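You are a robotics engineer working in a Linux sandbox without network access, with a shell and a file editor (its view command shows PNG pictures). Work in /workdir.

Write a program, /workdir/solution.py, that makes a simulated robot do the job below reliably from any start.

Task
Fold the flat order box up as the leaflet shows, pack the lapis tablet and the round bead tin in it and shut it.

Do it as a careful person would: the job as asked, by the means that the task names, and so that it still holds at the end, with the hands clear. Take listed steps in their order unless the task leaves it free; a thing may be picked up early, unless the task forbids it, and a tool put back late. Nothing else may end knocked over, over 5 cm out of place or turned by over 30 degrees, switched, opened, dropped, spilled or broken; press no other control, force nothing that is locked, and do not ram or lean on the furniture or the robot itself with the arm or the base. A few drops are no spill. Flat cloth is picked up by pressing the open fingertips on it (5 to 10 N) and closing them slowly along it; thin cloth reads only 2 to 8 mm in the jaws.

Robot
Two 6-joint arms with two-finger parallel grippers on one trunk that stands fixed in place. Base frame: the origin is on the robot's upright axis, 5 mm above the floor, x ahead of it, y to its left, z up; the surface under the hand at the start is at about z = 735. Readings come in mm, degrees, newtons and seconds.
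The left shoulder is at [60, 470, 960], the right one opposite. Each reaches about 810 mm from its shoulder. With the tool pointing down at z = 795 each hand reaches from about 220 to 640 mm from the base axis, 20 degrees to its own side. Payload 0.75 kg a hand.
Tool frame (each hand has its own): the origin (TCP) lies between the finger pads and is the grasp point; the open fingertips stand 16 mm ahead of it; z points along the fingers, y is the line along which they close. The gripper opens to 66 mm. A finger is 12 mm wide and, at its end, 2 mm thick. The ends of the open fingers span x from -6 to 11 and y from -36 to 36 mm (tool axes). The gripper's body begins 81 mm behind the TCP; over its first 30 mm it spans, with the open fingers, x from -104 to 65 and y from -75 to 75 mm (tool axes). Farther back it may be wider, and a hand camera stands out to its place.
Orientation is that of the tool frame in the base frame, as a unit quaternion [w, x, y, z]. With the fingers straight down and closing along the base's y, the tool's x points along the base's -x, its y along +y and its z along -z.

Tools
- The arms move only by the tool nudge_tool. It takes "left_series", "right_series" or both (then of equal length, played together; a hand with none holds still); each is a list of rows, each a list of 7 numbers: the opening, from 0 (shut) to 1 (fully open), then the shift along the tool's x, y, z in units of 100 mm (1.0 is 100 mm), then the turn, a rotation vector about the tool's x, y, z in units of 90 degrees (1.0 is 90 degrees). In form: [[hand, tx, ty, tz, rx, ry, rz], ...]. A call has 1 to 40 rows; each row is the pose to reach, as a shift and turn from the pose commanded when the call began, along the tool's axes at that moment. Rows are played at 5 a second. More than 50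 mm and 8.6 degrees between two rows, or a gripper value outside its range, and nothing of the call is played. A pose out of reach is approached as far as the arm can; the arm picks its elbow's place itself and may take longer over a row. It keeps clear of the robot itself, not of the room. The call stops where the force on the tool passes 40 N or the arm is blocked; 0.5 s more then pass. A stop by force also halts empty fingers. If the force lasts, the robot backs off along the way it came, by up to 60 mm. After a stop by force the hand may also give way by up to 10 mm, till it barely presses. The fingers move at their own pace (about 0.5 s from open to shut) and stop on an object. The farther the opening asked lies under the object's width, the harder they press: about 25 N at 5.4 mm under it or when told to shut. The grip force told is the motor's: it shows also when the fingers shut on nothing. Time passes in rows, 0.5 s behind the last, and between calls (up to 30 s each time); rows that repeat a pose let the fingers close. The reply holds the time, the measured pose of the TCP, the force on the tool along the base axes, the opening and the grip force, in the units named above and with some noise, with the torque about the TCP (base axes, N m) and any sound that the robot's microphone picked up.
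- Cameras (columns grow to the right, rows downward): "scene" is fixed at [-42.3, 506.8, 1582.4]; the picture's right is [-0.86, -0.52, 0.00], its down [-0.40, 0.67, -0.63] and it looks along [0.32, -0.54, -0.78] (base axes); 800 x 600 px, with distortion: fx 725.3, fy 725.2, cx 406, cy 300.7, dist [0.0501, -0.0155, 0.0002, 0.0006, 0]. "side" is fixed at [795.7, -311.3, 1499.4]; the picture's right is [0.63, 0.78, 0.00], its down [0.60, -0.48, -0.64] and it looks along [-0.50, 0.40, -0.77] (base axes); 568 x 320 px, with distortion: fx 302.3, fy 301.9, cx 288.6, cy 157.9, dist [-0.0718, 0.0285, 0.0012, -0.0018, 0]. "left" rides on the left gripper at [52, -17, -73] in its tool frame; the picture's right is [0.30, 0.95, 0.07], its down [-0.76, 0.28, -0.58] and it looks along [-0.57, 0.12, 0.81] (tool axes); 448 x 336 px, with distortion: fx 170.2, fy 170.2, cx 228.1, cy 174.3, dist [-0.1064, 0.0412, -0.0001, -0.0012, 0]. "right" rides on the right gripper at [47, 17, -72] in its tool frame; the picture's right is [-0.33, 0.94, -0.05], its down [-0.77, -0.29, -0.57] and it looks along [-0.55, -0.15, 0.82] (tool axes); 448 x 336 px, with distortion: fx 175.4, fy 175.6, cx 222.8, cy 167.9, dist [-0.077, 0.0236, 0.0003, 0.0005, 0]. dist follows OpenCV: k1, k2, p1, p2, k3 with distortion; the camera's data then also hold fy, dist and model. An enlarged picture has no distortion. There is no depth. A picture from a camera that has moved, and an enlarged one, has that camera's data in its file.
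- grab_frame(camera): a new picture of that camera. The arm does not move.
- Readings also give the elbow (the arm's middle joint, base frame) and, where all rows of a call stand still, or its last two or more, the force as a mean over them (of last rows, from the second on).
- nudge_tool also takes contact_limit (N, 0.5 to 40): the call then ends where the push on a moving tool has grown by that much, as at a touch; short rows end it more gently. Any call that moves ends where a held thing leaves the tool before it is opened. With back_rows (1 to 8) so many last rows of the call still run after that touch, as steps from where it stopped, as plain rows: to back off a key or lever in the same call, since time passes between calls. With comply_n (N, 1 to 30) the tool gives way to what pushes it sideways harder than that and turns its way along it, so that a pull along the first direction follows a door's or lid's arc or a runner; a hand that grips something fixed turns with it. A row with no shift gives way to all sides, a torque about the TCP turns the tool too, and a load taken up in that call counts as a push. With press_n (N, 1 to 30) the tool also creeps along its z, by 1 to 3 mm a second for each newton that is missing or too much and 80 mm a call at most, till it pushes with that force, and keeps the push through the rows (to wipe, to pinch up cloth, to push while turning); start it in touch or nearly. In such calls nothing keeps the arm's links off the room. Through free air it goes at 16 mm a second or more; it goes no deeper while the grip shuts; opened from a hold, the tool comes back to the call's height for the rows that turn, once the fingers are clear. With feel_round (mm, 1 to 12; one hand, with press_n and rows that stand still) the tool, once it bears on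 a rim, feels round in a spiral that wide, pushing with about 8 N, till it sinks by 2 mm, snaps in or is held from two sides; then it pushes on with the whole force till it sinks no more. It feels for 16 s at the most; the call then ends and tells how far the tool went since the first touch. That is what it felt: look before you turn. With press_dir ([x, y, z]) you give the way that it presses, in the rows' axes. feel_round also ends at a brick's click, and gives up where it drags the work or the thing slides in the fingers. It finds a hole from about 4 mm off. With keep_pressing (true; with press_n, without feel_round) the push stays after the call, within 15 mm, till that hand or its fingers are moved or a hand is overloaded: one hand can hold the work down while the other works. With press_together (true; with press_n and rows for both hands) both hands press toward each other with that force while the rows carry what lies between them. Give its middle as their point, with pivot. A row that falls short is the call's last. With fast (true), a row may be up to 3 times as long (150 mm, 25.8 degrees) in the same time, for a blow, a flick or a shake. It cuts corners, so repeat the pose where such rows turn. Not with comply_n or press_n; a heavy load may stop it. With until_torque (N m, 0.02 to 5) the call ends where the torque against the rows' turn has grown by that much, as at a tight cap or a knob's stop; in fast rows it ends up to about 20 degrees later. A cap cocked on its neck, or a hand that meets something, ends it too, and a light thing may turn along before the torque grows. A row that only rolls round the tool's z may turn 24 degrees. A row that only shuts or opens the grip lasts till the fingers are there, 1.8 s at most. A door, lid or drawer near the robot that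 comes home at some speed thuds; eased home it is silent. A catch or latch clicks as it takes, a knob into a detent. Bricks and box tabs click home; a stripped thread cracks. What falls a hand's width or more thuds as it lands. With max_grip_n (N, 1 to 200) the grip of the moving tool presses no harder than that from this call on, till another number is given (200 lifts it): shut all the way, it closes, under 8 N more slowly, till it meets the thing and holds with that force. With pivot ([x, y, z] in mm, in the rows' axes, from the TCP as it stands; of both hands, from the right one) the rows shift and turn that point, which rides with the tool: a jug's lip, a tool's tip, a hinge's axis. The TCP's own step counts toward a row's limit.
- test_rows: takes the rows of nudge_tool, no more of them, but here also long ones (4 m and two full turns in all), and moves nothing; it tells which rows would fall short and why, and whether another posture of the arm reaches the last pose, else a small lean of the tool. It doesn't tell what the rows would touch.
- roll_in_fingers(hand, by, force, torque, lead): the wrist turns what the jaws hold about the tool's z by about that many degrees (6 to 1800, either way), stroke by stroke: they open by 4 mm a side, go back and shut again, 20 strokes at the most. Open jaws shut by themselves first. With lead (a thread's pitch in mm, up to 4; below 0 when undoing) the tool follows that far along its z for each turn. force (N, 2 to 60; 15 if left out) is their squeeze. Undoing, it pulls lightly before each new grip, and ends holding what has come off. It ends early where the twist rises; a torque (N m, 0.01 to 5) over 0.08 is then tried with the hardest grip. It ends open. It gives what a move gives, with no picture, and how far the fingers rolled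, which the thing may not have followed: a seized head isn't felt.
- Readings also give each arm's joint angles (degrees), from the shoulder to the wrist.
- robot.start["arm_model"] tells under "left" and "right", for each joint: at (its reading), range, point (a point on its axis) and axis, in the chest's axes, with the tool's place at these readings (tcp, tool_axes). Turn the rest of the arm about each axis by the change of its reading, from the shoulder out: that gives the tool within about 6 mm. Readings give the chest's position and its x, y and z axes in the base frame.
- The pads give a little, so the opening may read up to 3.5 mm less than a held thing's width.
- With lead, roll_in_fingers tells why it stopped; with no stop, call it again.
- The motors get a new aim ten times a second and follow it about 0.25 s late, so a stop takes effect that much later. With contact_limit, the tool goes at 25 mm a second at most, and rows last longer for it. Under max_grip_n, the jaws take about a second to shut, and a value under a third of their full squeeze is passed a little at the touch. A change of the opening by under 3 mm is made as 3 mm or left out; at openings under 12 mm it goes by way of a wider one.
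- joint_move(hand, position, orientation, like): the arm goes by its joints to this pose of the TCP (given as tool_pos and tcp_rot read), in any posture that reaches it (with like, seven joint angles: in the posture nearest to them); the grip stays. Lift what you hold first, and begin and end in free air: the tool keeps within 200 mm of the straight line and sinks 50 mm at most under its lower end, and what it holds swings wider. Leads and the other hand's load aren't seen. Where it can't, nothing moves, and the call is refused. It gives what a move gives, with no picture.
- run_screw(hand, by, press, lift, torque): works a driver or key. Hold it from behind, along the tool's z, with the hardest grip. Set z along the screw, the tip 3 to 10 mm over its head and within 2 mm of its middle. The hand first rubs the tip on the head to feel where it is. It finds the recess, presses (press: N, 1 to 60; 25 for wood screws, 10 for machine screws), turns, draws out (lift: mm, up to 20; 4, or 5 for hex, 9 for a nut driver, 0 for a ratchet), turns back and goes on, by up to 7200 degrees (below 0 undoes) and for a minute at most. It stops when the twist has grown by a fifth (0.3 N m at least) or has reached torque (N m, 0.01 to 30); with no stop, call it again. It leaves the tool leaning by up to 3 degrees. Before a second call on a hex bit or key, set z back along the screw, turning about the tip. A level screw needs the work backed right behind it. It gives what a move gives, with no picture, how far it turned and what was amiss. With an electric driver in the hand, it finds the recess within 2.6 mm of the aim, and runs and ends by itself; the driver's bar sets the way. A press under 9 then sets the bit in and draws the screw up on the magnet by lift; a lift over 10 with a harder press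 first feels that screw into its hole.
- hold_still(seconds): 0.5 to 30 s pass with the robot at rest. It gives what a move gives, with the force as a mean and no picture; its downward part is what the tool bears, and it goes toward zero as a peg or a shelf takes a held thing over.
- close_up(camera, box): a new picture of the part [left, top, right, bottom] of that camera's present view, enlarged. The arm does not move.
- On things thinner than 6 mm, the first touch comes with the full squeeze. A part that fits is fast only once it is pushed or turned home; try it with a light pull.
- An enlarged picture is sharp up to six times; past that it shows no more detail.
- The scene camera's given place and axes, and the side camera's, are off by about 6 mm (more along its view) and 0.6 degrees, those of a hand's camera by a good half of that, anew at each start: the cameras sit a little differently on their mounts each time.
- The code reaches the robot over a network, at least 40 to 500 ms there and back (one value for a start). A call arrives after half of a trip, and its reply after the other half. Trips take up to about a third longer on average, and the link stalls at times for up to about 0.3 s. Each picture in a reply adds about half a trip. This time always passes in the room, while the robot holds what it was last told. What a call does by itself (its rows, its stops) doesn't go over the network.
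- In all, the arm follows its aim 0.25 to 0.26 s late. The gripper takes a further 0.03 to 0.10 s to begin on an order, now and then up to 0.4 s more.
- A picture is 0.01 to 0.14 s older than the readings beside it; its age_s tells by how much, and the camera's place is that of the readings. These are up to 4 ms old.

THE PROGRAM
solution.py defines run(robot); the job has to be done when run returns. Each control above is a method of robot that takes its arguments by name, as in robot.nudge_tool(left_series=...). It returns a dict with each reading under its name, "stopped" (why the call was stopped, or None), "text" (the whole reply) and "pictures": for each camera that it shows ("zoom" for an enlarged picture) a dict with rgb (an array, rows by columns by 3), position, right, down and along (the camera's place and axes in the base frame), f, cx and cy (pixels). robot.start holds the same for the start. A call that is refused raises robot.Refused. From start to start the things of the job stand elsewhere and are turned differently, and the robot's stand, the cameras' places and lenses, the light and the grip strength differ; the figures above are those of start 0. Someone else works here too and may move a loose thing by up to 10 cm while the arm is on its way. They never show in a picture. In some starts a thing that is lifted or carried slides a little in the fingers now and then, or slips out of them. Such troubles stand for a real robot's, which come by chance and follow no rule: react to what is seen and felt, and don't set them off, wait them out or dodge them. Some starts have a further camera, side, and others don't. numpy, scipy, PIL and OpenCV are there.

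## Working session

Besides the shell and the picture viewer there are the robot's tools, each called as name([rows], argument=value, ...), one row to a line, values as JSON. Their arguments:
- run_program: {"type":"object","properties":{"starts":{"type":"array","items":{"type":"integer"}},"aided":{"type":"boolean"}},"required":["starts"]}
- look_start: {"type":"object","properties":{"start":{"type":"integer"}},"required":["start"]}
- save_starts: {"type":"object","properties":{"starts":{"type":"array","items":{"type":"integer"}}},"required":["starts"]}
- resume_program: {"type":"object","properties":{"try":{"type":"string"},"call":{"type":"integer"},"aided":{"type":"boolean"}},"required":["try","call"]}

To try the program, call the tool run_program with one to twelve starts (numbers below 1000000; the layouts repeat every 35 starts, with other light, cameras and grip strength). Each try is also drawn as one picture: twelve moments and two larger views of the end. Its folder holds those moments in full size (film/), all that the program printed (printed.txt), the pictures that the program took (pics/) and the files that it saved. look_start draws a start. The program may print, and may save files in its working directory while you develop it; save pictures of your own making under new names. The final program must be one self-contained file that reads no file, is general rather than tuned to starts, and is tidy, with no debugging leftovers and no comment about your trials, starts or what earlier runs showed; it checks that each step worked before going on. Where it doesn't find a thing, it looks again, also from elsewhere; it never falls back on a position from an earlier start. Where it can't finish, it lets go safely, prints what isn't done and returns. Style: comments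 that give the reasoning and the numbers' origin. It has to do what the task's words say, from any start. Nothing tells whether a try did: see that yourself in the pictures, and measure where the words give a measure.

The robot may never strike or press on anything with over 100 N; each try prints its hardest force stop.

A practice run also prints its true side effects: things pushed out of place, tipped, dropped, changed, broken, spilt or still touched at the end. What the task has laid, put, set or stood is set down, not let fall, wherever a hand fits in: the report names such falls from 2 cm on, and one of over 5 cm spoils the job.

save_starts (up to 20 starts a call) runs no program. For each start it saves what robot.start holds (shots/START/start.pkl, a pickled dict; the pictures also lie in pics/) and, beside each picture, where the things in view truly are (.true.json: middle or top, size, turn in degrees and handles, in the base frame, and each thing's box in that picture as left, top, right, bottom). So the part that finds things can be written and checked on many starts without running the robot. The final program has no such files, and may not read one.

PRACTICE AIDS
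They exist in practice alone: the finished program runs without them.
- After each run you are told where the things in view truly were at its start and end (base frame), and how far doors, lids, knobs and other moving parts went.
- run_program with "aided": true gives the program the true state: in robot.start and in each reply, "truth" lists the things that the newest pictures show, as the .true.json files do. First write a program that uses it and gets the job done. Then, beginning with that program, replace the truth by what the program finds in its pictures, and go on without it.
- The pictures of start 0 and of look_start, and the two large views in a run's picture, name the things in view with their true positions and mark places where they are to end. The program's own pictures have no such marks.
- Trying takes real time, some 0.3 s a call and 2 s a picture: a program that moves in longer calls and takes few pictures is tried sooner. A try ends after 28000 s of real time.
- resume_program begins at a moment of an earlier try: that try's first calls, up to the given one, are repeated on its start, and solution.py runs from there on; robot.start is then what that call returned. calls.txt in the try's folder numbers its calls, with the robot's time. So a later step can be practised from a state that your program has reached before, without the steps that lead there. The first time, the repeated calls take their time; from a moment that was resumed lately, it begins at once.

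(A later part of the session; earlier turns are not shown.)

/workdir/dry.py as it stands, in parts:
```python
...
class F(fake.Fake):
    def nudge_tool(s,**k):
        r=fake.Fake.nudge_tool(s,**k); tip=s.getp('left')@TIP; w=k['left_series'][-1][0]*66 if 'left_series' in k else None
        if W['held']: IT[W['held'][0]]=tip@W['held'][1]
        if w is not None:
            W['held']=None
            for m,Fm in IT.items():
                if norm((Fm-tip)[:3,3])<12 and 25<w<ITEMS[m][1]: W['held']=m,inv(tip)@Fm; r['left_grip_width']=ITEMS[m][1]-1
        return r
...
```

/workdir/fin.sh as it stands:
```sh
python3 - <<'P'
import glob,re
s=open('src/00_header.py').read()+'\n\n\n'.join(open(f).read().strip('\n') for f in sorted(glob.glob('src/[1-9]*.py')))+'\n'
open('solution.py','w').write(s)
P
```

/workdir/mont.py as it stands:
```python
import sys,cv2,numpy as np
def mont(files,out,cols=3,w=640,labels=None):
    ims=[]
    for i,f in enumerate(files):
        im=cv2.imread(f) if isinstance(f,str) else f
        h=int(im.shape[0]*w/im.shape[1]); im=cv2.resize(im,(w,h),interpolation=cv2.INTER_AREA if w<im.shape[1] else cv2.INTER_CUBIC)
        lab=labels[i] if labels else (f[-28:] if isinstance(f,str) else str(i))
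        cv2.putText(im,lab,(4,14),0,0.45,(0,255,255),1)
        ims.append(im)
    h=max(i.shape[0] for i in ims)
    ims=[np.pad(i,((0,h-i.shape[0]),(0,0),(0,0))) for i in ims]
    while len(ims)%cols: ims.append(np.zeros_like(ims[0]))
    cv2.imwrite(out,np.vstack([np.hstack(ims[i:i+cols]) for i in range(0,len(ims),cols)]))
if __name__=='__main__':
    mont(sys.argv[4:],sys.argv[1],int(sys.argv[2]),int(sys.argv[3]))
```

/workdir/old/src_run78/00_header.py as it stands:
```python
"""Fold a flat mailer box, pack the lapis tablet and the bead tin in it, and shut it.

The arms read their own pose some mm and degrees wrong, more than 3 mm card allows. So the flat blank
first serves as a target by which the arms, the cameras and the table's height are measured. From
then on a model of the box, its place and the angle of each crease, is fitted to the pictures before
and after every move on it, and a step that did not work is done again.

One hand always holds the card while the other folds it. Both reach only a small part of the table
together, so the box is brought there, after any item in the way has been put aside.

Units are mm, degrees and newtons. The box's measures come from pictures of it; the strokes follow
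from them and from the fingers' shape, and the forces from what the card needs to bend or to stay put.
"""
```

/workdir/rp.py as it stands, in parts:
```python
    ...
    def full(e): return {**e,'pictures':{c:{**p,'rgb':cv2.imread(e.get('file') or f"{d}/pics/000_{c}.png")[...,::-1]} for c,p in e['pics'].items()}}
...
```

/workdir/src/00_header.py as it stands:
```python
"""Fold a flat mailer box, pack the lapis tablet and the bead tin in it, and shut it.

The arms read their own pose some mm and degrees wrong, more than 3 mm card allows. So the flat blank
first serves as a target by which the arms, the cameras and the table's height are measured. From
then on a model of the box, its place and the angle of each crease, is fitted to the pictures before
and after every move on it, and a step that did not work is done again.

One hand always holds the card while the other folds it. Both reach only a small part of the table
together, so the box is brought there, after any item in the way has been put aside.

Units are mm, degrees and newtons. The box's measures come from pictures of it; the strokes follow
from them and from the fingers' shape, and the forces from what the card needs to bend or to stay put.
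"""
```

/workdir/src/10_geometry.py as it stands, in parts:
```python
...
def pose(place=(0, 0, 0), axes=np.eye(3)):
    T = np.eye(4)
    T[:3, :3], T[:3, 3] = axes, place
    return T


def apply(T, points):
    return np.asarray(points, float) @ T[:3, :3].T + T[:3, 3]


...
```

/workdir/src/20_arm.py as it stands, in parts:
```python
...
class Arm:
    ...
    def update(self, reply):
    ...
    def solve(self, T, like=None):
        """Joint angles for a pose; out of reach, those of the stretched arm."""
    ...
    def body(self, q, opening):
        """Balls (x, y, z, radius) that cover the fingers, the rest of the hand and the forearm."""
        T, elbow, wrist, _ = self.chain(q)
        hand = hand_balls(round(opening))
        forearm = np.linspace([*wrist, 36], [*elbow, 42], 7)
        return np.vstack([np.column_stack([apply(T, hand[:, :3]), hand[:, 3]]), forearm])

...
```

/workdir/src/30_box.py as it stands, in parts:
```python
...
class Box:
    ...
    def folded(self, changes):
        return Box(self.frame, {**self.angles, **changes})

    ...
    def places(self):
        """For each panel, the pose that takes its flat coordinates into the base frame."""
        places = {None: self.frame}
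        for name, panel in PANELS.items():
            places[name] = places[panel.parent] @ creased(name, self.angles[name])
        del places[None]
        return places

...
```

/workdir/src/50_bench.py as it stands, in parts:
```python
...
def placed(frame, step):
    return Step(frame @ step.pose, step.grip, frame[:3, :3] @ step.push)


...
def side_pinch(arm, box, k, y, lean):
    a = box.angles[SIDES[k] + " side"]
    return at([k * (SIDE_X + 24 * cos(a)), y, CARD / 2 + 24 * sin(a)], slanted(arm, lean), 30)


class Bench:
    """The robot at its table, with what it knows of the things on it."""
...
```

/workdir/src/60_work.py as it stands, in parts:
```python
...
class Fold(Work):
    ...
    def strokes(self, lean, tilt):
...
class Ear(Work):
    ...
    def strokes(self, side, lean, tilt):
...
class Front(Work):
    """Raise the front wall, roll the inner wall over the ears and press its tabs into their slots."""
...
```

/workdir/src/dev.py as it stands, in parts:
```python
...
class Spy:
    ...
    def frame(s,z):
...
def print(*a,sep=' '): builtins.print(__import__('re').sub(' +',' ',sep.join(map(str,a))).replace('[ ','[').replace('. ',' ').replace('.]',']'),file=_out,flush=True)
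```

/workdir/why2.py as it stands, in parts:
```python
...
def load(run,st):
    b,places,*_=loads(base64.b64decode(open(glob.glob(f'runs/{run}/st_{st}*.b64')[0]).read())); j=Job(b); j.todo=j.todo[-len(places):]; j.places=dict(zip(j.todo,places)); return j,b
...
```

```bash
cd /workdir && cat src/dev2.py; cat src/dev.py; cat f.sh ed.py; ls runs/080_start28 runs/080_start28/pics; ls runs | tail -30
```

```text
import sys,traceback,io,zlib,base64,time
LONG={n.replace('right','near').replace('left','far').replace('lid wing','wing').replace('lid flap','flap'):k for n,k in SHORT.items()}
TRUE={'tablet':'lapis tablet','tin':'round bead tin'}
G=globals(); CFG=dict(fix=1,film=(),until=None,state=None,tries=3,extra=None)
class Pk(pickle.Pickler):
    def persistent_id(s,o):
        if isinstance(o,Spy): return 'robot'
        if isinstance(o,Room) and s.light: return 'none'
        if getattr(o,'__name__','')=='g': return 'none'
        if isinstance(o,type) and G.get(o.__name__) is o: return o.__name__
        if isinstance(o,np.ndarray) and o.ndim==3 and o.shape[0]>20 and o.shape[2]==3: return 'none'
def dumps(o): f=io.BytesIO(); p=Pk(f); p.light=isinstance(o[0],str); p.dump(o); return zlib.compress(f.getvalue())
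def loads(b,robot=None):
    u=pickle.Unpickler(io.BytesIO(zlib.decompress(b))); u.persistent_load=lambda k:robot if k=='robot' else G.get(k); return u.load()
def I(v): return np.round(v).astype(int)
class Dev:
    def __init__(s,robot):
        s.r=r=Spy(robot); s.rec=[]; s.C=np.eye(4); s.aided='truth' in robot.start or CFG['state']; s.old={}; s.errs=[]
        dv=Eyes.develop
        def develop(e,name,p): v=dv(e,name,p); v.n=r.n; v.k=sum(len(e['pics']) for e in r.log[1:]); s.views.append(v); return v
        Eyes.develop=develop; s.views=[]
        if CFG['state']:
            b,places,s.C,r.T,r.n,r.cams=loads(base64.b64decode(CFG['state']),r); b.__dict__={k:v for k,v in b.__dict__.items() if v is not None}; b.eyes.room=b.room; j=Job(b); places=places[:-2]+places[-1:] if CFG.get('drop') else places; j.todo=j.todo[-len(places):]; j.places=dict(zip(j.todo,places)); CFG.get('replan') and j.plan()
        else: j=Job(Bench(r)); r.cams=cams_of(r.start)
        s.j=j; s.b=b=j.bench
        def wrap_(o,name,after,before=None):
            f=getattr(o,name)
            def g(*a,**k):
                k0=len(s.views); prior=b.box
                if before: before(*a)
                try: res=f(*a,**k)
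                except Trouble as e:
                    if name!='look' or not(s.aided and CFG['fix']): s.rec.append(dumps((name,(),s.views[k0:],prior,None,dict(r.T),r.seen,s.C))) if name=='look' else 0; raise
                    print('LOOK FAILED'); res=None
                if name in('look','measure','spot_near'): s.rec.append(dumps((name,[x for x in a if not isinstance(x,Arm)]+list(k.values()),s.views[k0:],prior,s.truth() if s.aided else None,dict(r.T),r.seen,s.C)))
                out=after(res,*a)
                if name!='survey': del s.views[k0:]
                return res if out is None else out
            setattr(o,name,g)
        def look(res,*a):
            if not s.aided: return
            t=s.truth(); e=between(t.frame,b.box.frame)[[0,1,5]]; s.errs.append(max(norm(e[:2]),abs(e[2])*2))
            if s.errs[-1]>5:
                print(r.n,'look err',e)
                if CFG['fix'] and s.errs[-1]>7: b.know(b.box.put(t.frame))
            bad={n:v for n,v in t.angles.items() if n!='floor' and LONG[n] in r.seen and abs(v-b.box.angles[n])>22}
            if bad:
                s.note+=' !'+','.join(f'{LONG[n]}{b.box.angles[n]:.0f}/{v:.0f}' for n,v in bad.items())
                if CFG['fix']>1: b.expect(bad)
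        def measure(res,folds,*a):
            if not s.aided: s.note+=' m'+','.join(f'{v:.0f}' for v in res); return
            folds=folds[0]; t=[s.truth().angles[n] for n in folds]; s.note+=' m'+','.join(f'{v:.0f}/{w:.0f}' for v,w in zip(res,t))
            if len(t)==1 and abs(res[0]-t[0])>8 and CFG['fix']: b.expect(dict(zip(folds,t))); return t
        def spot(res,name,*a):
            if s.aided and TRUE[name] in r.T: t=r.T[TRUE[name]]; s.note+=f" {name[:3]}{I(res.frame[:2,3]-apply(s.C,t['centre'])[:2])}"+(f"{wrap(2*(heading(res.frame[:,0])-t['yaw']))/2:.0f}" if name=='tablet' else '') if res else f' no {name}'
        def adopt(res):
            if s.aided: T=r.frame(b.room.table); s.C=b.box.frame@inv(T); s.note+=f" cal{I(between(T,b.box.frame)[[0,1,5]])}z{b.room.table-r.T['B']['foot_top_z'][0]:.0f}"
        def cal(res): C=b.calibration; s.note+=f" {res}"+''.join(str(min(9,int(abs(C.misses(x)).max())))+('f' if x.lie is None else '') for x in C.sightings)
        def chart(res,views): s.rec.append(dumps(('chart',(),views,b.box,None,dict(r.T),r.seen,s.C)))
        def moved(res,frame): s.note+=f' to{I(b.box.frame[:2,3])}{heading(b.box.frame[:,0]):.0f}'
        def stroke(res,strokes,*a):
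            if r.n>CFG.get('stop',1e9): raise KeyboardInterrupt
            if j.todo[0].name in CFG['film'] and len(strokes)>=CFG.get('hands',1) and r.n>CFG.get('begin',0): r.seen=set(); r.zoom(apply(b.box.frame,CFG.get('focus',(0,0,30))),CFG.get('size',380),CFG.get('cam','scene')); r.grab_frame(camera='side' if 'side' in r.cams else 'left'); t=s.truth(); print(' ',r.n,s.changes(),I(between(b.box.frame,t.frame)[[0,1,5]]),*[f"|{a.name[0]}{(inv(t.frame)@a.tip@pose([0,CFG.get('finger',0)*a.width/2,0]))[:3,3].round(CFG.get('dec',0))} e{I(b.box.frame[:3,:3].T@(a.tip-a.goal)[:3,3])} w{a.width:.0f} F{I(a.force)}" for a in strokes])
        def fresh(*a): r.seen=set()
        s.note=''
        wrap_(b,'look',look,fresh); wrap_(b,'measure',measure); wrap_(b,'spot',spot); wrap_(b,'spot_near',lambda *a:None); wrap_(b,'adopt_calibration',adopt,fresh); wrap_(b,'calibrate',cal); wrap_(b,'chart',chart)
        wrap_(b,'slide',moved); wrap_(b,'shift',moved); wrap_(b,'together',stroke); wrap_(b,'draw_near',lambda *a:setattr(s,'note',s.note+' rake'))
        if CFG.get('split'):
            tg=b.together
            def g(st,speed=60,rest=0):
                n=max(map(len,st.values())); k=CFG['split'] if len(st)>=CFG.get('hands',1) and r.n>=CFG.get('begin',0) else 99
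                for i in range(0,n,k): tg({a:x[i:i+k] for a,x in st.items()},speed,rest*(i+k>=n))
            b.together=g
        wrap_(b,'survey',lambda res:s.line('survey'))
        def save(w):
            if s.note: s.line('-')
            if w.name==CFG['until']: raise KeyboardInterrupt
            b.arms.call('hold_still',seconds=.5)
            open(f"st_{w.name.replace(' ','_')}_{r.n}.b64",'wb').write(base64.b64encode(dumps((b,[j.places[x] for x in j.todo],s.C,r.T,r.n,r.cams))))
        wrap_(j,'finish',lambda *a:None,save)
        for w in j.todo: wrap_(w,'check',lambda res,*a,w=w:s.line(LONG.get(w.name,w.name)+('' if res else ' FAILED')))
    def truth(s): return Box(s.C@s.r.frame(s.b.room.table),{'floor':0,**{n:s.r.T[k]['now'] for n,k in LONG.items()}})
    def changes(s):
        if not s.aided: return ''
        a={k:s.r.T[k]['now'] for k in LONG.values()}; o=' '.join(f'{k}{v:.0f}' for k,v in a.items() if abs(v-s.old.get(k,0))>CFG.get('eps',2.5)); s.old.update({k:v for k,v in a.items() if abs(v-s.old.get(k,0))>CFG.get('eps',2.5)}); return o
    def line(s,t): print(s.r.n,t+':',s.changes(),s.note,f'e{max(s.errs):.0f}' if s.errs and max(s.errs)>2.5 else ''); s.note=''; s.errs=[]
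def run(robot):
    d=Dev(robot); j=d.j
    try:
        if CFG['extra']: CFG['extra'](d,j,d.b)
        elif CFG['state']:
            while j.todo: j.finish(j.todo[0]); j.todo.pop(0)
        else: j.do()
    except KeyboardInterrupt: pass
    except Trouble as e: d.line('TROUBLE '+str(e))
    except Exception: d.line('EXC'); print(*[l for l in traceback.format_exc().split('\n') if '^^' not in l and 'res=f' not in l and 'in g' not in l][-7:],sep='\n')
    finally: print('end',round(d.r.t),'s cpu',round(time.process_time())); d.r.save(); pickle.dump((d.rec,sum(len(e['pics']) for e in d.r.log[1:])),open('rec.pkl','wb'))
import pickle
np.set_printoptions(precision=1,suppress=True,linewidth=220)
SHORT={'right side':'Rs','left side':'Ls','right front ear':'Rf','left front ear':'Lf','right back ear':'Rb','left back ear':'Lb','front wall':'F','wall top':'T','inner wall':'I','back wall':'Bk','lid':'Lid','right lid wing':'Rw','left lid wing':'Lw','lid flap':'Fl'}
class Spy:
    """dev wrapper: logs all calls"""
    def __init__(s,robot):
        s.r=robot; s.start={**robot.start,'pictures':{c:p for c,p in robot.start['pictures'].items() if c!='side' or not CFG.get('noside')}}; s.Refused=robot.Refused; s.log=[]; s.n=0; s.T={n:{'now':0} for n in SHORT.values()}; s.seen=set(); s.eat('start',{},robot.start)
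    def eat(s,name,k,r):
        d={a:b for a,b in r.items() if a!='pictures'}; d['pics']={c:{a:b for a,b in p.items() if a!='rgb'} for c,p in r.get('pictures',{}).items()}
        d['call']=name; d['n']=s.n; s.log.append(d); s.t=r.get('time_s',getattr(s,'t',0))
        if r.get('truth'):
            for t in r['truth']:
                n=t['name'].replace('flat order box','').strip() or 'B'; n=SHORT.get(n,n); s.T[n]=t; s.seen.add(n)
        odd=[l for l in r.get('text','').split('\n') if l and not l.startswith(('stops so','time_s','left_','right_','chest','left joints','right joints'))]
        if odd and name not in('grab_frame','close_up'): print('  #',s.n,'|'.join(odd)[:130])
    def __getattr__(s,name):
        def f(**k):
            r=getattr(s.r,name)(**k); s.n+=1; s.eat(name,k,r); return r
        return f
    def save(s): pickle.dump(s.log,open('log.pkl','wb'))
    def state(s):
        if 'B' not in s.T: return ''
        b=s.T['B']; return f"B{[int(v) for v in b['centre']]} {wrap(b['yaw']-180):.0f} t{b.get('tilt',0):.0f} "+' '.join(f"{n}{s.T[n]['now']:.0f}" for n in SHORT.values() if n in s.seen and abs(s.T[n]['now'])>.6)
    def zoom(s,p,size=400,cam='scene'):
        c=s.cams[cam]; q=np.asarray(p)-c['position']; z=q@c['along']; u=c['f']*q@c['right']/z+c['cx']; v=c['f']*q@c['down']/z+c['cy']; w=size/2*c['f']/z; H,W=c['shape']
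        return s.close_up(camera=cam,box=[int(max(0,u-w)),int(max(0,v-w*.75)),int(min(W,u+w)),int(min(H,v+w*.75))])
    def frame(s,z):
        P=[];Q=[]
        for n,k,p in(('B','centre',(0,0)),('Rs','pivot',(-81.5,0)),('Ls','pivot',(81.5,0)),('F','pivot',(0,76.5)),('Bk','pivot',(0,-76.7)),('T','pivot',(0,124.6)),('Lid','pivot',(0,-124.7)),('Fl','pivot',(0,-267.9))):
            if n not in s.seen: continue
            if n=='T': p=(0,76.5+48.1*cos(s.T['F']['now']))
            if n=='Lid': p=(0,-76.7-48*cos(s.T['Bk']['now']))
            if n=='Fl': p=(0,-76.7-48*cos(s.T['Bk']['now'])-143.2*cos(s.T['Bk']['now']+s.T['Lid']['now']))
            P.append(complex(*p)); Q.append(complex(*s.T[n][k][:2]))
        P=np.array(P);Q=np.array(Q); w=((Q-Q.mean())*np.conj(P-P.mean())).sum(); w/=abs(w); c=Q.mean()-w*P.mean()
        return pose([c.real,c.imag,z],rz(np.degrees(np.angle(w))))
def cams_of(start): return {n:{**{k:v for k,v in c.items() if k!='rgb'},'shape':c['rgb'].shape[:2]} for n,c in start['pictures'].items()}

import builtins
_out=open('out.txt','w')
def print(*a,sep=' '): builtins.print(__import__('re').sub(' +',' ',sep.join(map(str,a))).replace('[ ','[').replace('. ',' ').replace('.]',']'),file=_out,flush=True)
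for d in runs/$1_*; do echo "== $d"; grep -E "FAILED|^[a-z]|#|err|!|no t|False|Lid:" $d/out.txt | grep -v -E "heard: click|left the tool" | cut -c1-150; done
import glob
def sub(f,a,b,n=1):
    p,=glob.glob(f'/workdir/src/{f}*.py'); s=open(p).read()
    assert s.count(a)==n or (n==0 and a in s),(f,s.count(a),a[:60])
    open(p,'w').write(s.replace(a,b))
def cut(f,a,b,new):
    p,=glob.glob(f'/workdir/src/{f}*.py'); s=open(p).read(); i=s.index(a); j=s.index(b,i) if b else len(s); open(p,'w').write(s[:i]+new+s[j:])
runs/080_start28:
calls.txt
film
film.png
pics
printed.txt
solution.py

runs/080_start28/pics:
403_scene.json
403_scene.png
404_side.json
404_side.png
405_left.json
405_left.png
406_right.json
406_right.png
072_start35
072_start37
072_start52
072_start78
072_start84
072_start9
076_start108
076_start110
076_start116
076_start122
076_start146
076_start71
076_start83
076_start84
077_start140
077_start145
077_start148
077_start151
078_start20
078_start21
078_start22
078_start23
078_start24
078_start25
078_start26
078_start27
078_start28
078_start29
079_start22
080_start28
```

```bash
cd /workdir && bash fin.sh && cat probe.py && python3 - <<'P'
from PIL import Image
import json
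ims=[Image.open(f'runs/080_start28/pics/{n}.png') for n in ('403_scene','404_side','405_left','406_right')]
print([i.size for i in ims])
P
python3 mont.py tmp/m.png 2 600 runs/080_start28/pics/40*.png; cat runs/078_start28/printed.txt | head -30
```

```text
def run(robot):
    s=robot.start
    print([l for l in s['text'].split('\n') if not l.startswith(('chest','left_mom','right_mom','left_elb','right_elb','left_gripper','right_gripper'))])
    for c in ('scene','side','left','right'): robot.grab_frame(camera=c)
[(800, 600), (568, 320), (448, 336), (448, 336)]
front wall: a hand was stopped
front wall: the hands have no room
front wall: the hands have no room
front wall: the hands have no room
front wall: the hands have no room
Stopped: the front wall does not come right. Not done: front wall, back wall, far wing, near wing, flap, packing, lid.
```

View /workdir/tmp/m.png

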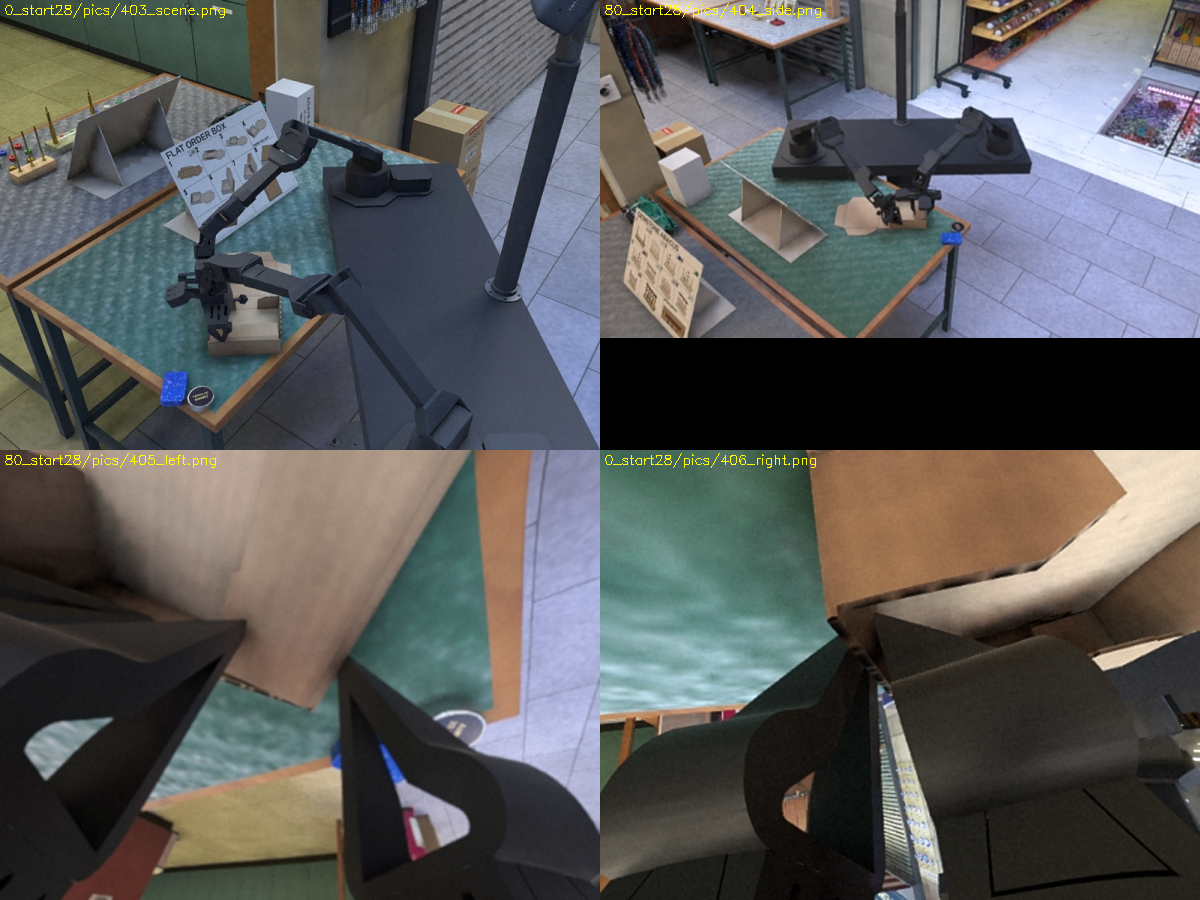

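```bash
cd /workdir && export OMP_NUM_THREADS=1 OPENBLAS_NUM_THREADS=1 && cat > x2.py <<'P'
from solution import *
def dense(name):
    o=PANELS[name].outline; lo=o.min(0); hi=o.max(0)
    g=np.array([(x,y) for x in np.arange(lo[0],hi[0]+.01,.7) for y in np.arange(lo[1],hi[1]+.01,.7) if cv2.pointPolygonTest(o,(float(x),float(y)),False)>=0])
    return np.vstack([np.column_stack([g,np.full(len(g),z)]) for z in (0,3)])
from scipy.spatial import cKDTree
D={n:dense(n) for n in ('inner wall','wall top','front wall','far side','near side','far front ear','near front ear')}
def gaps(a):
    b=Box(np.eye(4)).folded(a); P=b.places(); W={n:apply(P[n],D[n]) for n in D}
    for m in ('inner wall','wall top','front wall'):
        t=cKDTree(W[m]); o=[]
        for n in list(D)[3:]:
            d,i=t.query(W[n]); k=d.argmin(); o.append(f'{n} {d[k]:.1f}@{W[n][k].round()}')
        print(m,*o,sep=' | ')
gaps({'front wall':91,'wall top':62,'inner wall':32,'far side':89.6,'near side':84.9,'near front ear':98,'far front ear':103})
P
python3 x2.py; sed -n 335,358p runs/078_start28/calls.txt | cut -c1-200; cat runs/080_start28/printed.txt | cut -c1-1500
```

```text
inner wall | far side 2.9@[80. 62. 49.] | near side 6.3@[-84.  69.  49.] | far front ear 3.1@[43. 63. 47.] | near front ear 0.4@[-46.  66.  51.]
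wall top | far side 2.5@[80. 73. 49.] | near side 5.9@[-84.  73.  49.] | far front ear 1.4@[78. 74. 47.] | near front ear 0.5@[-46.  69.  51.]
front wall | far side 1.2@[80. 73. 49.] | near side 1.5@[-83.  73.  34.] | far front ear 0.2@[81. 75. 14.] | near front ear 0.1@[-81.  74.  48.]
335 589.0 s close_up
336 589.6 s close_up
337 591.4 s nudge_tool
338 592.5 s nudge_tool
339 593.6 s nudge_tool
340 594.8 s nudge_tool
341 595.9 s nudge_tool
342 597.6 s nudge_tool
343 602.1 s nudge_tool
344 602.4 s grab_frame
345 603.0 s close_up
346 603.5 s close_up
347 605.4 s nudge_tool
348 606.5 s nudge_tool
349 607.8 s nudge_tool
350 609.4 s nudge_tool
351 611.3 s nudge_tool
352 614.0 s nudge_tool
353 616.7 s nudge_tool
354 620.1 s nudge_tool
355 622.8 s nudge_tool
356 625.7 s nudge_tool
357 626.8 s nudge_tool
358 628.7 s nudge_tool
['time_s: 625.7', 'left_tool_pos: [473.5, 76.9, 812.8]', 'left_tcp_rot: [0.01, -0.002, 1.0, 0.012]', 'left_wrist_force: [-10.9, 12.2, 35.2]', 'left_grip_width: 45.1', 'left_joint angles: [44.2, 54.9, 0.0, 48.8, -1.9, 76.5, 44.9]', 'right_tool_pos: [505.4, -17.2, 794.5]', 'right_tcp_rot: [0.224, -0.66, 0.679, 0.231]', 'right_wrist_force: [0.8, -0.1, 15.0]', 'right_grip_width: 1.9', 'right_joint angles: [36.7, 56.2, 0.0, 58.3, 40.5, 48.8, -74.6]', "left joints allow a turn about the tool's z of: [220.0, -130.0]"]
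```

```bash
cd /workdir && cat > solution.py <<'P'
import numpy as np
def run(robot):
    def st(t):
        r=robot.close_up(camera='scene',box=[255,390,395,495]); T={x['name'].replace('flat order box ',''):x for x in r['truth']}
        r2=robot.close_up(camera='side',box=[255,165,335,225]); T.update({x['name'].replace('flat order box ',''):x for x in r2['truth']})
        print(t,{k:round(v['now'],1) for k,v in T.items() if 'now' in v and abs(v['now'])>5})
    def nd(rows):
        r=robot.nudge_tool(left_series=rows); print(r['left_tool_pos'],r['left_wrist_force'],r['left_grip_width'],r['stopped'])
    st('begin')
    g=45/66
    nd([[g,0,0,-.05,0,0,0]]*3); st('up5')
    nd([[55/66,0,.05,0,0,0,0]]*3); st('outer finger +10')
    nd([[55/66,0,0,z/100,0,0,0] for z in (4,8,12,16)]); st('down16')
    nd([[55/66,0,0,z/100,0,0,0] for z in (4,8,12,16)]); st('down32')
P
```

```text
(no output)
```

resume_program(try="078_start28", call=356, aided=true)

```text
start 28: the program ran to its end; ended at 638 s after 14 calls; force stops 1, the hardest at 41 N; side effects: order box front is still touched; order box roll is still touched; order box left side is still touched; picture: runs/081_start28/film.png
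truly, at the start (base frame, mm): flat order box middle [284.0, -236.0, 748.0], turned 140.0 degrees; lapis tablet middle [467.0, -78.0, 755.0], turned -8.0 degrees; flat order box inside top [283.0, -238.0, 749.0], turned 140.0 degrees; round bead tin middle [394.0, 7.0, 755.0], turned 79.0 degrees; order box leaflet middle [462.0, -532.0, 879.0], turned -130.0 degrees; flat order box left side middle [366.0, -303.0, 748.0], turned to -0.0 degrees (shut 90.0, open 0.0); flat order box left back ear middle [302.0, -381.0, 748.0], turned to 0.0 degrees (shut 90.0, open 0.0); flat order box left front ear middle [431.0, -224.0, 748.0], turned to -0.0 degrees (shut 90.0, open 0.0); flat order box back wall middle [220.0, -314.0, 748.0], turned to -0.0 degrees (shut 90.0, open 0.0); flat order box left lid wing middle [231.0, -451.0, 748.0], turned to 0.0 degrees (shut 90.0, open 0.0); flat order box front wall middle [348.0, -158.0, 748.0], turned to -0.0 degrees (shut 90.0, open 0.0); flat order box wall top middle [366.0, -137.0, 748.0], turned to -0.0 degrees (shut 90.0, open 0.0); flat order box lid middle [159.0, -388.0, 748.0], turned to 0.0 degrees (shut 90.0, open 0.0); flat order box inner wall middle [383.0, -117.0, 748.0], turned to 0.0 degrees (shut 90.0, open 0.0); flat order box right side middle [203.0, -169.0, 748.0], turned to -0.0 degrees (shut 90.0, open 0.0); flat order box right front ear middle [268.0, -90.0, 748.0], turned to -0.0 degrees (shut 90.0, open 0.0)
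truly, at the end (base frame, mm): flat order box middle [421.0, 14.0, 748.0], turned 179.0 degrees; lapis tablet middle [570.0, 188.0, 755.0], turned -91.0 degrees; flat order box inside top [421.0, 13.0, 750.0], turned 179.0 degrees; round bead tin middle [510.0, 219.0, 755.0], turned 18.0 degrees; flat order box left side middle [503.0, 13.0, 772.0], turned to 89.7 degrees (shut 90.0, open 0.0); flat order box left front ear middle [475.0, 83.0, 772.0], turned to 96.3 degrees (shut 90.0, open 0.0); flat order box left back ear middle [475.0, -58.0, 772.0], turned to 93.7 degrees (shut 90.0, open 0.0); flat order box inner wall middle [422.0, 68.0, 816.0], turned to 14.4 degrees (shut 90.0, open 0.0); flat order box wall top middle [423.0, 88.0, 799.0], turned to 35.9 degrees (shut 90.0, open 0.0); flat order box front wall middle [423.0, 91.0, 772.0], turned to 90.7 degrees (shut 90.0, open 0.0); flat order box back wall middle [419.0, -86.0, 748.0], turned to -0.0 degrees (shut 90.0, open 0.0); flat order box right front ear middle [368.0, 87.0, 775.0], turned to 93.1 degrees (shut 90.0, open 0.0); flat order box right back ear middle [363.0, -55.0, 775.0], turned to 94.8 degrees (shut 90.0, open 0.0); flat order box right side middle [337.0, 16.0, 772.0], turned to 83.7 degrees (shut 90.0, open 0.0); flat order box left lid wing middle [513.0, -187.0, 748.0], turned to 0.0 degrees (shut 90.0, open 0.0); flat order box lid middle [418.0, -182.0, 748.0], turned to 0.0 degrees (shut 90.0, open 0.0)
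truly, parts that move: flat order box left side turns from 90 (shut) to 0 (open) degrees: -0 at the start, -0 to 89.7 on the way, 89.7 at the end; flat order box left back ear turns from 90 (shut) to 0 (open) degrees: 0 at the start, 0 to 93.7 on the way, 93.7 at the end; flat order box left front ear turns from 90 (shut) to 0 (open) degrees: -0 at the start, -0 to 103.1 on the way, 96.3 at the end; flat order box back wall turns from 90 (shut) to 0 (open) degrees: -0 at the start, -0 to 0.1 on the way, -0 at the end; flat order box left lid wing turns from 90 (shut) to 0 (open) degrees: 0 at the start, 0 to 0 on the way, 0 at the end; flat order box front wall turns from 90 (shut) to 0 (open) degrees: -0 at the start, -0 to 91 on the way, 90.7 at the end; flat order box wall top turns from 90 (shut) to 0 (open) degrees: -0 at the start, -0 to 65.1 on the way, 35.9 at the end; flat order box lid turns from 90 (shut) to 0 (open) degrees: 0 at the start, -0.1 to 0 on the way, 0 at the end
begin {'left side': 89.5, 'left front ear': 103.1, 'left back ear': 93.7, 'inner wall': 32.1, 'wall top': 61.7, 'front wall': 91.0, 'right front ear': 98.1, 'right back ear': 94.8, 'right side': 84.8}
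[473.7, 76.6, 812.7] [-13.2, 14.0, 35.4] 45.4 None
up5 {'left side': 89.7, 'left front ear': 103.1, 'left back ear': 93.7, 'inner wall': 32.0, 'wall top': 61.8, 'front wall': 91.0, 'right front ear': 98.1, 'right back ear': 94.8, 'right side': 84.9}
[473.2, 73.0, 812.8] [-3.1, 3.2, 0.1] 55.4 stopped in row 3 (left hand): the force on the tool passed its limit at 41 N (the readings are from after the stop); the commanded pose is now the measured one
outer finger +10 {'left side': 89.4, 'left front ear': 89.5, 'left back ear': 93.7, 'inner wall': 28.7, 'wall top': 65.1, 'front wall': 88.9, 'right front ear': 96.4, 'right back ear': 94.8, 'right side': 84.9}
[473.5, 70.8, 813.1] [-2.6, 1.5, 15.5] 56.0 None
down16 {'left side': 89.5, 'left front ear': 90.0, 'left back ear': 93.7, 'inner wall': 14.4, 'wall top': 36.0, 'front wall': 90.5, 'right front ear': 92.8, 'right back ear': 94.8, 'right side': 83.7}
[477.4, 68.0, 813.5] [-3.3, 0.6, 27.2] 56.3 None
down32 {'left side': 89.7, 'left front ear': 95.9, 'left back ear': 93.7, 'inner wall': 14.4, 'wall top': 35.9, 'front wall': 90.7, 'right front ear': 93.1, 'right back ear': 94.8, 'right side': 83.7}
```

```bash
cd /workdir && export OMP_NUM_THREADS=1 OPENBLAS_NUM_THREADS=1 && bash fin.sh && cat src/15_hand.py && cat > x2.py <<'P'
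from solution import *
import pickle,glob
st=pickle.load(open('shots/0/start.pkl','rb'))
class R: start=st
b=Bench(R); f=Front(b); box=Box(pose([421,14,738])).folded({'far side':84})
h=placed(box.frame,side_pinch(b.right,box,1,-25,35)); B=b.right.body(b.right.solve(h.pose),2)
for n,s in f.strokes().items():
    o=[]
    for x in s:
        x=placed(box.frame,x); A=b.left.body(b.left.solve(x.pose),x.grip); d=cdist(A[:,:3],B[:,:3])-A[:,None,3]-B[:,3]; i,j=np.unravel_index(d.argmin(),d.shape)
        o.append(f'{d.min():.0f}'+(f'@{(A[i,:3]-box.frame[:3,3]).round()}{(B[j,:3]-box.frame[:3,3]).round()}' if d.min()<8 else ''))
    print(n,*o)
P
python3 x2.py; ls runs/081_start28/pics/*.png | head -3; python3 mont.py tmp/m.png 2 600 $(ls runs/081_start28/pics/*.png | sed -n '1p;2p;9p;10p')
```

```text
# ---------------------------------------------------------------- the hands

# A finger is a wedge, 9.7 by 2 mm at its tip. Per mm back from there, its half width, its
# thickness and the gap at its inner face grow by this much, and its middle drifts by this much
# along the tool's x (measured in pictures of it).
FINGER_WIDENS, FINGER_THICKENS, FINGER_GAP, FINGER_DRIFT = .275, .34, .09, -.075


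def on_finger(side, opening, across, through, back):
    """A finger's point, `across` its width (-1 to 1) and `through` its thickness (0 to 1)."""
    grown = np.minimum(back, 65)
    y = opening / 2 + FINGER_GAP * grown + through * (2 + FINGER_THICKENS * grown)
    return np.stack([across * (4.85 + FINGER_WIDENS * grown) + FINGER_DRIFT * grown, side * y, -back], -1)


def balls(xs, ys, zs, radius):
    return [(x, y, z, radius) for x in xs for y in ys for z in zs]


# The rest of a hand as balls that cover it, from the fingertips (measured in pictures of it).
HAND_BODY = np.array(balls((-29, -4, 21), range(-69, 70, 23), [-96], 12)     # the fingers' rail
                     + balls((-22, -4), (-15, 15), [-124], 26)               # motor
                     + balls([-4], [0], (-165, -205), 34)                    # wrist
                     + balls((-97, -70), (-11, 11), [-131], 25)              # housing on the back
                     + balls((30, 50), (-17, 17), [-100], 15))               # camera


@lru_cache(None)
def hand_balls(opening):
    """The whole hand as balls; the first eight are the fingers."""
    back = np.array([8, 22, 42, 64])
    return np.vstack([np.column_stack([on_finger(side, opening, 0, .5, back), 4 + FINGER_WIDENS * back])
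                      for side in (1, -1)] + [HAND_BODY])


hover 173
under 145
lift 117 83 65 56
change 75 106 150 172
stand 144 121 101 82
roll 66 46 29 21
down 18 21 18
nip 30
free 24
rise 21 47
beyond 101
again 30 33
wipe 18 25 30
pinch 34 36
back 28
runs/081_start28/pics/404_zoom.png
runs/081_start28/pics/405_zoom.png
runs/081_start28/pics/407_zoom.png
```

View /workdir/tmp/m.png

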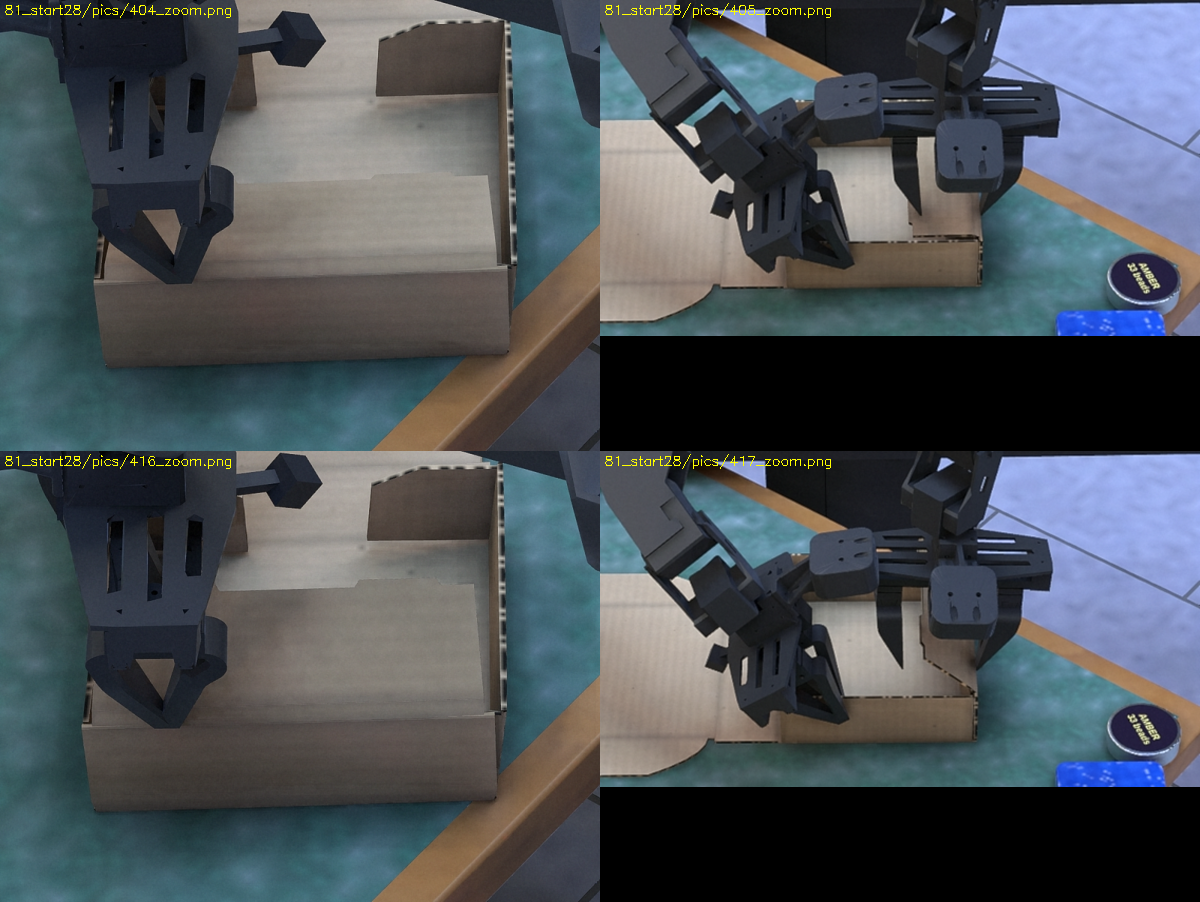

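```bash
cd /workdir && export OMP_NUM_THREADS=1 OPENBLAS_NUM_THREADS=1 && cat runs/078_start21/printed.txt | head; tail -n 150 runs/078_start21/calls.txt | head -0; ls runs/078_start21/pics | grep png | wc -l; ls runs/078_start21/pics | grep png | awk -F_ '{printf "%s%s ",$1,substr($2,1,2)}' | fold -w 200 | tail -12; cat src/37_eyes.py
```

```text
near wing: not in place yet
packing: the right hand has no way through
lid: the box has moved
lid: not in place yet
lid: not in place yet
lid: not in place yet
lid: not in place yet
Stopped: the lid does not come right. Not done: lid.
320
000le 000ri 000sc 000si 005le 007le 010le 012ri 015ri 017ri 018sc 019si 020zo 022zo 025le 027le 030le 032le 035le 039ri 041ri 044ri 046ri 049zo 050zo 053zo 054zo 055zo 057zo 058zo 059zo 078zo 079zo 08
0zo 084ri 085zo 086zo 094zo 095zo 096zo 099le 100zo 101zo 106ri 107zo 108zo 120ri 121zo 122zo 123zo 124zo 125zo 133ri 134zo 135zo 147zo 148zo 149zo 153le 154zo 155zo 159ri 160zo 162zo 176ri 177zo 178z
o 179ri 180zo 181zo 189le 190zo 191zo 199ri 200zo 201zo 211ri 212zo 213zo 214zo 215zo 216zo 225le 226zo 227zo 235ri 236zo 237zo 249ri 250zo 251zo 252ri 253zo 254zo 261ri 262zo 263zo 270zo 271zo 272zo 
284le 285zo 286zo 287le 288zo 289zo 296ri 297zo 298zo 303zo 304zo 305zo 313le 314zo 315zo 316le 317zo 318zo 324ri 325zo 326zo 335le 336zo 337zo 358zo 359zo 360zo 373zo 374zo 375zo 379le 380zo 381zo 38
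5zo 386zo 387zo 396ri 397zo 398zo 402ri 403zo 404zo 411le 412zo 413zo 421zo 422zo 423zo 425le 426zo 427zo 432ri 433zo 434zo 443ri 444zo 445zo 446zo 447zo 448zo 454le 455zo 457zo 462ri 463zo 464zo 475r
i 476zo 477zo 478zo 479zo 480zo 486zo 487zo 488zo 489zo 490zo 491zo 492zo 493zo 495le 496zo 497zo 504ri 505zo 506zo 517ri 518zo 519zo 520zo 521zo 522zo 528le 529zo 530zo 535ri 536zo 537zo 545ri 546zo 
547zo 548zo 549zo 550zo 556le 557zo 558zo 569zo 570zo 571zo 572zo 573zo 575zo 576zo 577zo 592zo 593zo 594zo 595zo 596zo 599zo 600zo 601zo 610zo 611zo 612zo 613zo 614zo 616zo 617zo 618zo 621zo 622zo 62
3zo 629zo 630zo 631zo 634zo 635zo 636zo 652zo 653zo 654zo 655zo 656zo 657zo 658zo 659zo 660zo 665le 666zo 667zo 671zo 672zo 673zo 674zo 676le 677zo 678zo 683ri 684zo 685zo 700le 701ri 702zo 703zo 704z
o 705ri 706zo 707zo 711le 712ri 713zo 714zo 733zo 734zo 735zo 736zo 740zo 741zo 742zo 743zo 745ri 746zo 747zo 754zo 755zo 756zo 776zo 777zo 778zo 779zo 783zo 784zo 785zo 786zo 788ri 789zo 790zo 797zo 
798zo 799zo 821zo 822zo 823zo 824zo 828zo 829zo 830zo 831zo 833ri 834zo 835zo 841zo 842zo 843zo 865zo 866zo 867zo 868zo class Eyes:
    """Takes the pictures."""

    def __init__(self, robot, room, arms):
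        self.robot, self.room, self.arms = robot, room, arms
        pictures, hands = robot.start["pictures"], {arm.name: arm for arm in arms}
        self.cameras = {name: Camera(name, picture, hands.get(name)) for name, picture in pictures.items()}
        self.fixed = [name for name in pictures if name not in hands]
        self.first = {name: self.develop(name, picture) for name, picture in pictures.items()}

    def develop(self, name, picture):
        screens = []
        for arm in self.arms:
            q = arm.solve(arm.tip)
            body, upper_arm = arm.body(q, arm.width), np.linspace([*arm.chain(q)[1], 42], [*arm.shoulder, 50], 7)
            screens += [body[:8]] if arm.name == name else [body, upper_arm]
        return View(self.cameras[name], picture, self.room, np.vstack(screens))

    def whole(self, name):
        return self.develop(name, self.robot.grab_frame(camera=name)["pictures"][name])

    def close_ups(self, points, arms):
        """Views of these points from the fixed cameras and these arms, as far as they are in sight."""
        views = []
        for name in [arm.name for arm in arms] + self.fixed:
            camera, lens = self.cameras[name], self.first[name]
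            at = lens.pixels(points, camera.arm.tip @ camera.mount if camera.arm else camera.mount)
            low, high = (np.clip(corner, 0, lens.size).astype(int) for corner in (at.min(0), at.max(0)))
            if (high - low > .7 * lens.size).any():
                views.append(self.whole(name))
            elif (high - low > 10).all():
                reply = self.robot.close_up(camera=name, box=[*low.tolist(), *high.tolist()])
                views.append(self.develop(name, reply["pictures"]["zoom"]))
        return views


def padded(points, by):
    return np.vstack([points + by * way for way in (X, -X, Y, -Y)])


# ---------------------------------------------------------------- calibration

# A hand camera's pose as measured against the blank while it lay in its place number `lie`,
# or, with no `lie`, against its own fingers.
Sighting = namedtuple("Sighting", "camera q lie pose weight")

# How far each error may be expected to go: joint offsets, flex per N m, the camera's mount.
ERROR_SIZES = np.array([2, 2, 2, 2, 2, 2, .01, .08, .25, 1, 1, 1, 3, 3, 4, .5, .5, .5])
# What the errors leave unexplained at the fingertips, in mm and degrees.
ARM_SCATTER, FINGER_SCATTER = np.repeat([.6, .15], 3), np.repeat([.2, 1.], 3)


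class Calibration:
    """Finds the errors of the arms' readings, with the flat blank as the target."""

    def __init__(self, cameras):
        self.cameras, self.sightings, self.lies = cameras, [], []
        self.errors = np.zeros((2, len(ERROR_SIZES)))

    def note(self, view, lie, T, covariance, scatter):
        lever = inv(view.camera.mount)[:3, 3]
        scatter = scatter * np.block([[np.eye(3), np.cross(np.eye(3), np.radians(lever))], [np.zeros((3, 3)), np.eye(3)]])
        self.sightings.append(Sighting(view.camera, view.q, lie, T, inv(np.linalg.cholesky(covariance + scatter @ scatter.T))))

    def sight_fingers(self, view):
        view.pose = view.camera.told
        count, covariance = fit_camera(view, lambda reach: finger_outline(view, reach), (14, 8, 4, 2), (3, .35))
        if count > 25:
            self.note(view, None, view.pose, covariance, FINGER_SCATTER)
        view.pose = view.camera.true_pose(view)
        return count > 25

    def sight_blank(self, view):
        blank = Box(self.lies[-1])
        view.pose = view.camera.true_pose(view)
        count, covariance = fit_camera(view, lambda reach: box_outline(view, blank, reach), (24, 16, 8, 4, 2))
        if count > 70:
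            self.note(view, len(self.lies) - 1, inv(blank.frame) @ view.pose, covariance, ARM_SCATTER)
            self.solve()
        return count > 70

    def misses(self, sighting):
        camera = sighting.camera
        expected = camera.mount
        if sighting.lie is not None:
            expected = inv(self.lies[sighting.lie]) @ camera.arm.true_pose(sighting.q) @ expected
        return sighting.weight @ between(sighting.pose, expected)

    def solve(self):
        """Set the arms' errors and the blank's places to fit all sightings."""
        def misses(change):
            values = first + change
            self.errors = values[:self.errors.size].reshape(2, -1)
            for camera, errors in zip(self.cameras, self.errors * ERROR_SIZES):
                camera.arm.offset, camera.arm.flex, camera.mount = errors[:6], errors[6:12], camera.told @ small(errors[12:])
            height, *lies = values[self.errors.size:]
            self.lies = [pose([x, y, height], rz(turn)) for x, y, turn in np.reshape(lies, (-1, 3))]
            return np.concatenate([self.errors.ravel(), change[self.errors.size:] / 100, *map(self.misses, self.sightings)])

        first = np.r_[self.errors.ravel(), self.lies[-1][2, 3],
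                      np.ravel([[*T[:2, 3], heading(T[:, 0])] for T in self.lies])]
        misses(least_squares(misses, 0 * first, loss="soft_l1", f_scale=2, max_nfev=30, ftol=1e-4).x)

    def agrees(self):
        """Whether the blank has lain still in its last place. If not, the sightings of that place are
        dropped; else only the few that do not fit, as those from a flat angle may not."""
        last = [s for s in self.sightings if s.lie == len(self.lies) - 1]
        fits = [abs(self.misses(s)).max() < 6 for s in last]
        still = sum(fits) >= max(6, .75 * len(fits)) and any(fits[-2:])
        self.sightings = [s for s in self.sightings if s.lie != len(self.lies) - 1]
        self.sightings += [s for s, fit in zip(last, fits) if fit and still]
        self.solve()
        return still
```

```bash
cd /workdir && d=runs/078_start21/pics; python3 mont.py tmp/m.png 5 260 $d/{600,611,614,617,622}_zoom.png $d/{629,630,634,635,652}_zoom.png $d/{653,654,658,659,660}_zoom.png; grep -n "def find_item" -B45 -A50 src/35_vision.py
```

```text
294-
295-
296-def recognise(views, box, shapes):
297-    """The box near where it is expected. Where the arms hide most of it, it is taken to be there."""
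298-    for _ in range(1 + bool(shapes)):
299-        shaped = fit_shape(views, box, shapes) if shapes else box
300-        fitted, doubt = fit_box(views, shaped)
301-        if doubt > 3:
302-            return shaped
303-        box = box.put(fitted.frame)
304-    return fitted
305-
306-
307-# The two things to pack: length, width, height and corner radius. Sizes differ by up to 8 %.
308-ITEMS = {"tablet": np.array([76.5, 48.5, 17, 8]), "tin": np.array([53, 53, 18, 26.5])}
309-Item = namedtuple("Item", "name frame size")        # frame: middle of its underside, x along its length
310-
311-
312-def alike(item):
313-    """The frames from which an item looks the same."""
314-    return [item.frame @ pose(axes=rz(turn)) for turn in range(0, 360, 30 if item.name == "tin" else 180)]
315-
316-
317-def beyond(size, points):
318-    """How far points, told in its frame, lie outside an item's outline."""
319-    out = abs(points) - size[:2] / 2 + size[3]
320-    return norm(np.maximum(out, 0), axis=-1) + np.minimum(out.max(-1), 0) - size[3]
321-
322-
323-def bare(view, points, box, border):
324-    """Which of these level points are in sight, and which of them show the mat, its wooden border
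325-    or the box. The tin's lid can take on the hue of card, but then it is paler or much darker."""
326-    def covered(faces):
327-        return lookup(cv2.dilate(paint(view.size, map(view.pixels, faces)), None, iterations=2), pixels) > 0
328-
329-    pixels, level = view.pixels(points), points[0, 0, 2]
330-    seen, wood, mat = view.shows(points)
331-    seen &= ~covered(np.maximum(face, [-np.inf, -np.inf, level]) for face in box.faces() if face[:, 2].max() > level)
332-    rgb = view.colours(pixels)
333-    card = seen & covered(box.faces()) & (warmth(rgb) > .05)
334-    if card.any():
335-        card &= (rgb[0] > .55 * np.median(rgb[0][card])) & (warmth(rgb) > .6 * np.median(warmth(rgb)[card]))
336-    return seen, seen & (mat | wood & border | card)
337-
338-
339:def find_item(views, name, area, box, border, needed):
340-    """The place in this grid where an item's shape is not bare and its surroundings are, which
341-    scores up to 2; None if no cell has the score that is `needed` there."""
342-    base, looks, ground = box.frame[2, 3], 1e-9, 0
343-    # The tin's side mirrors the mat, so only its lid tells. Sharper views count for more.
344-    for view, height in product(views, (17, 12 if name == "tin" else 4)):
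345-        points = area.at(base + height)
346-        seen, empty = bare(view, points, box, border)
347-        weight = np.maximum(view.grain(points), 1) ** -2
348-        looks, ground = looks + seen * weight, ground + empty * weight
349-    solid = np.float32(np.clip(1 - 4 * ground / looks, -1, 1) * (looks > 1e-9))
350-    reach = area.cell * round(60 / area.cell)
351-    near, best, found = Grid((-reach, -reach), (reach, reach), area.cell), 0, None
352-    for scale, turn in product((.88, .94, 1, 1.06), [0] if name == "tin" else range(0, 180, 4)):
353-        size = ITEMS[name] * scale
354-        outside = beyond(size, near.xy @ rz(turn)[:2, :2])
355-        inner, outer = (outside < 0) * np.exp(outside / 8), (outside > 0) * np.exp(-outside / 5)
356-        score = cv2.filter2D(solid, -1, inner / inner.sum() - outer / outer.sum(), borderType=cv2.BORDER_CONSTANT)
357-        score *= score > needed
358-        if score.max() > best:
359-            best = score.max()
360-            found = Item(name, pose([*area.xy.reshape(-1, 2)[score.argmax()], base], rz(turn)), size)
361-    return found
362-
```

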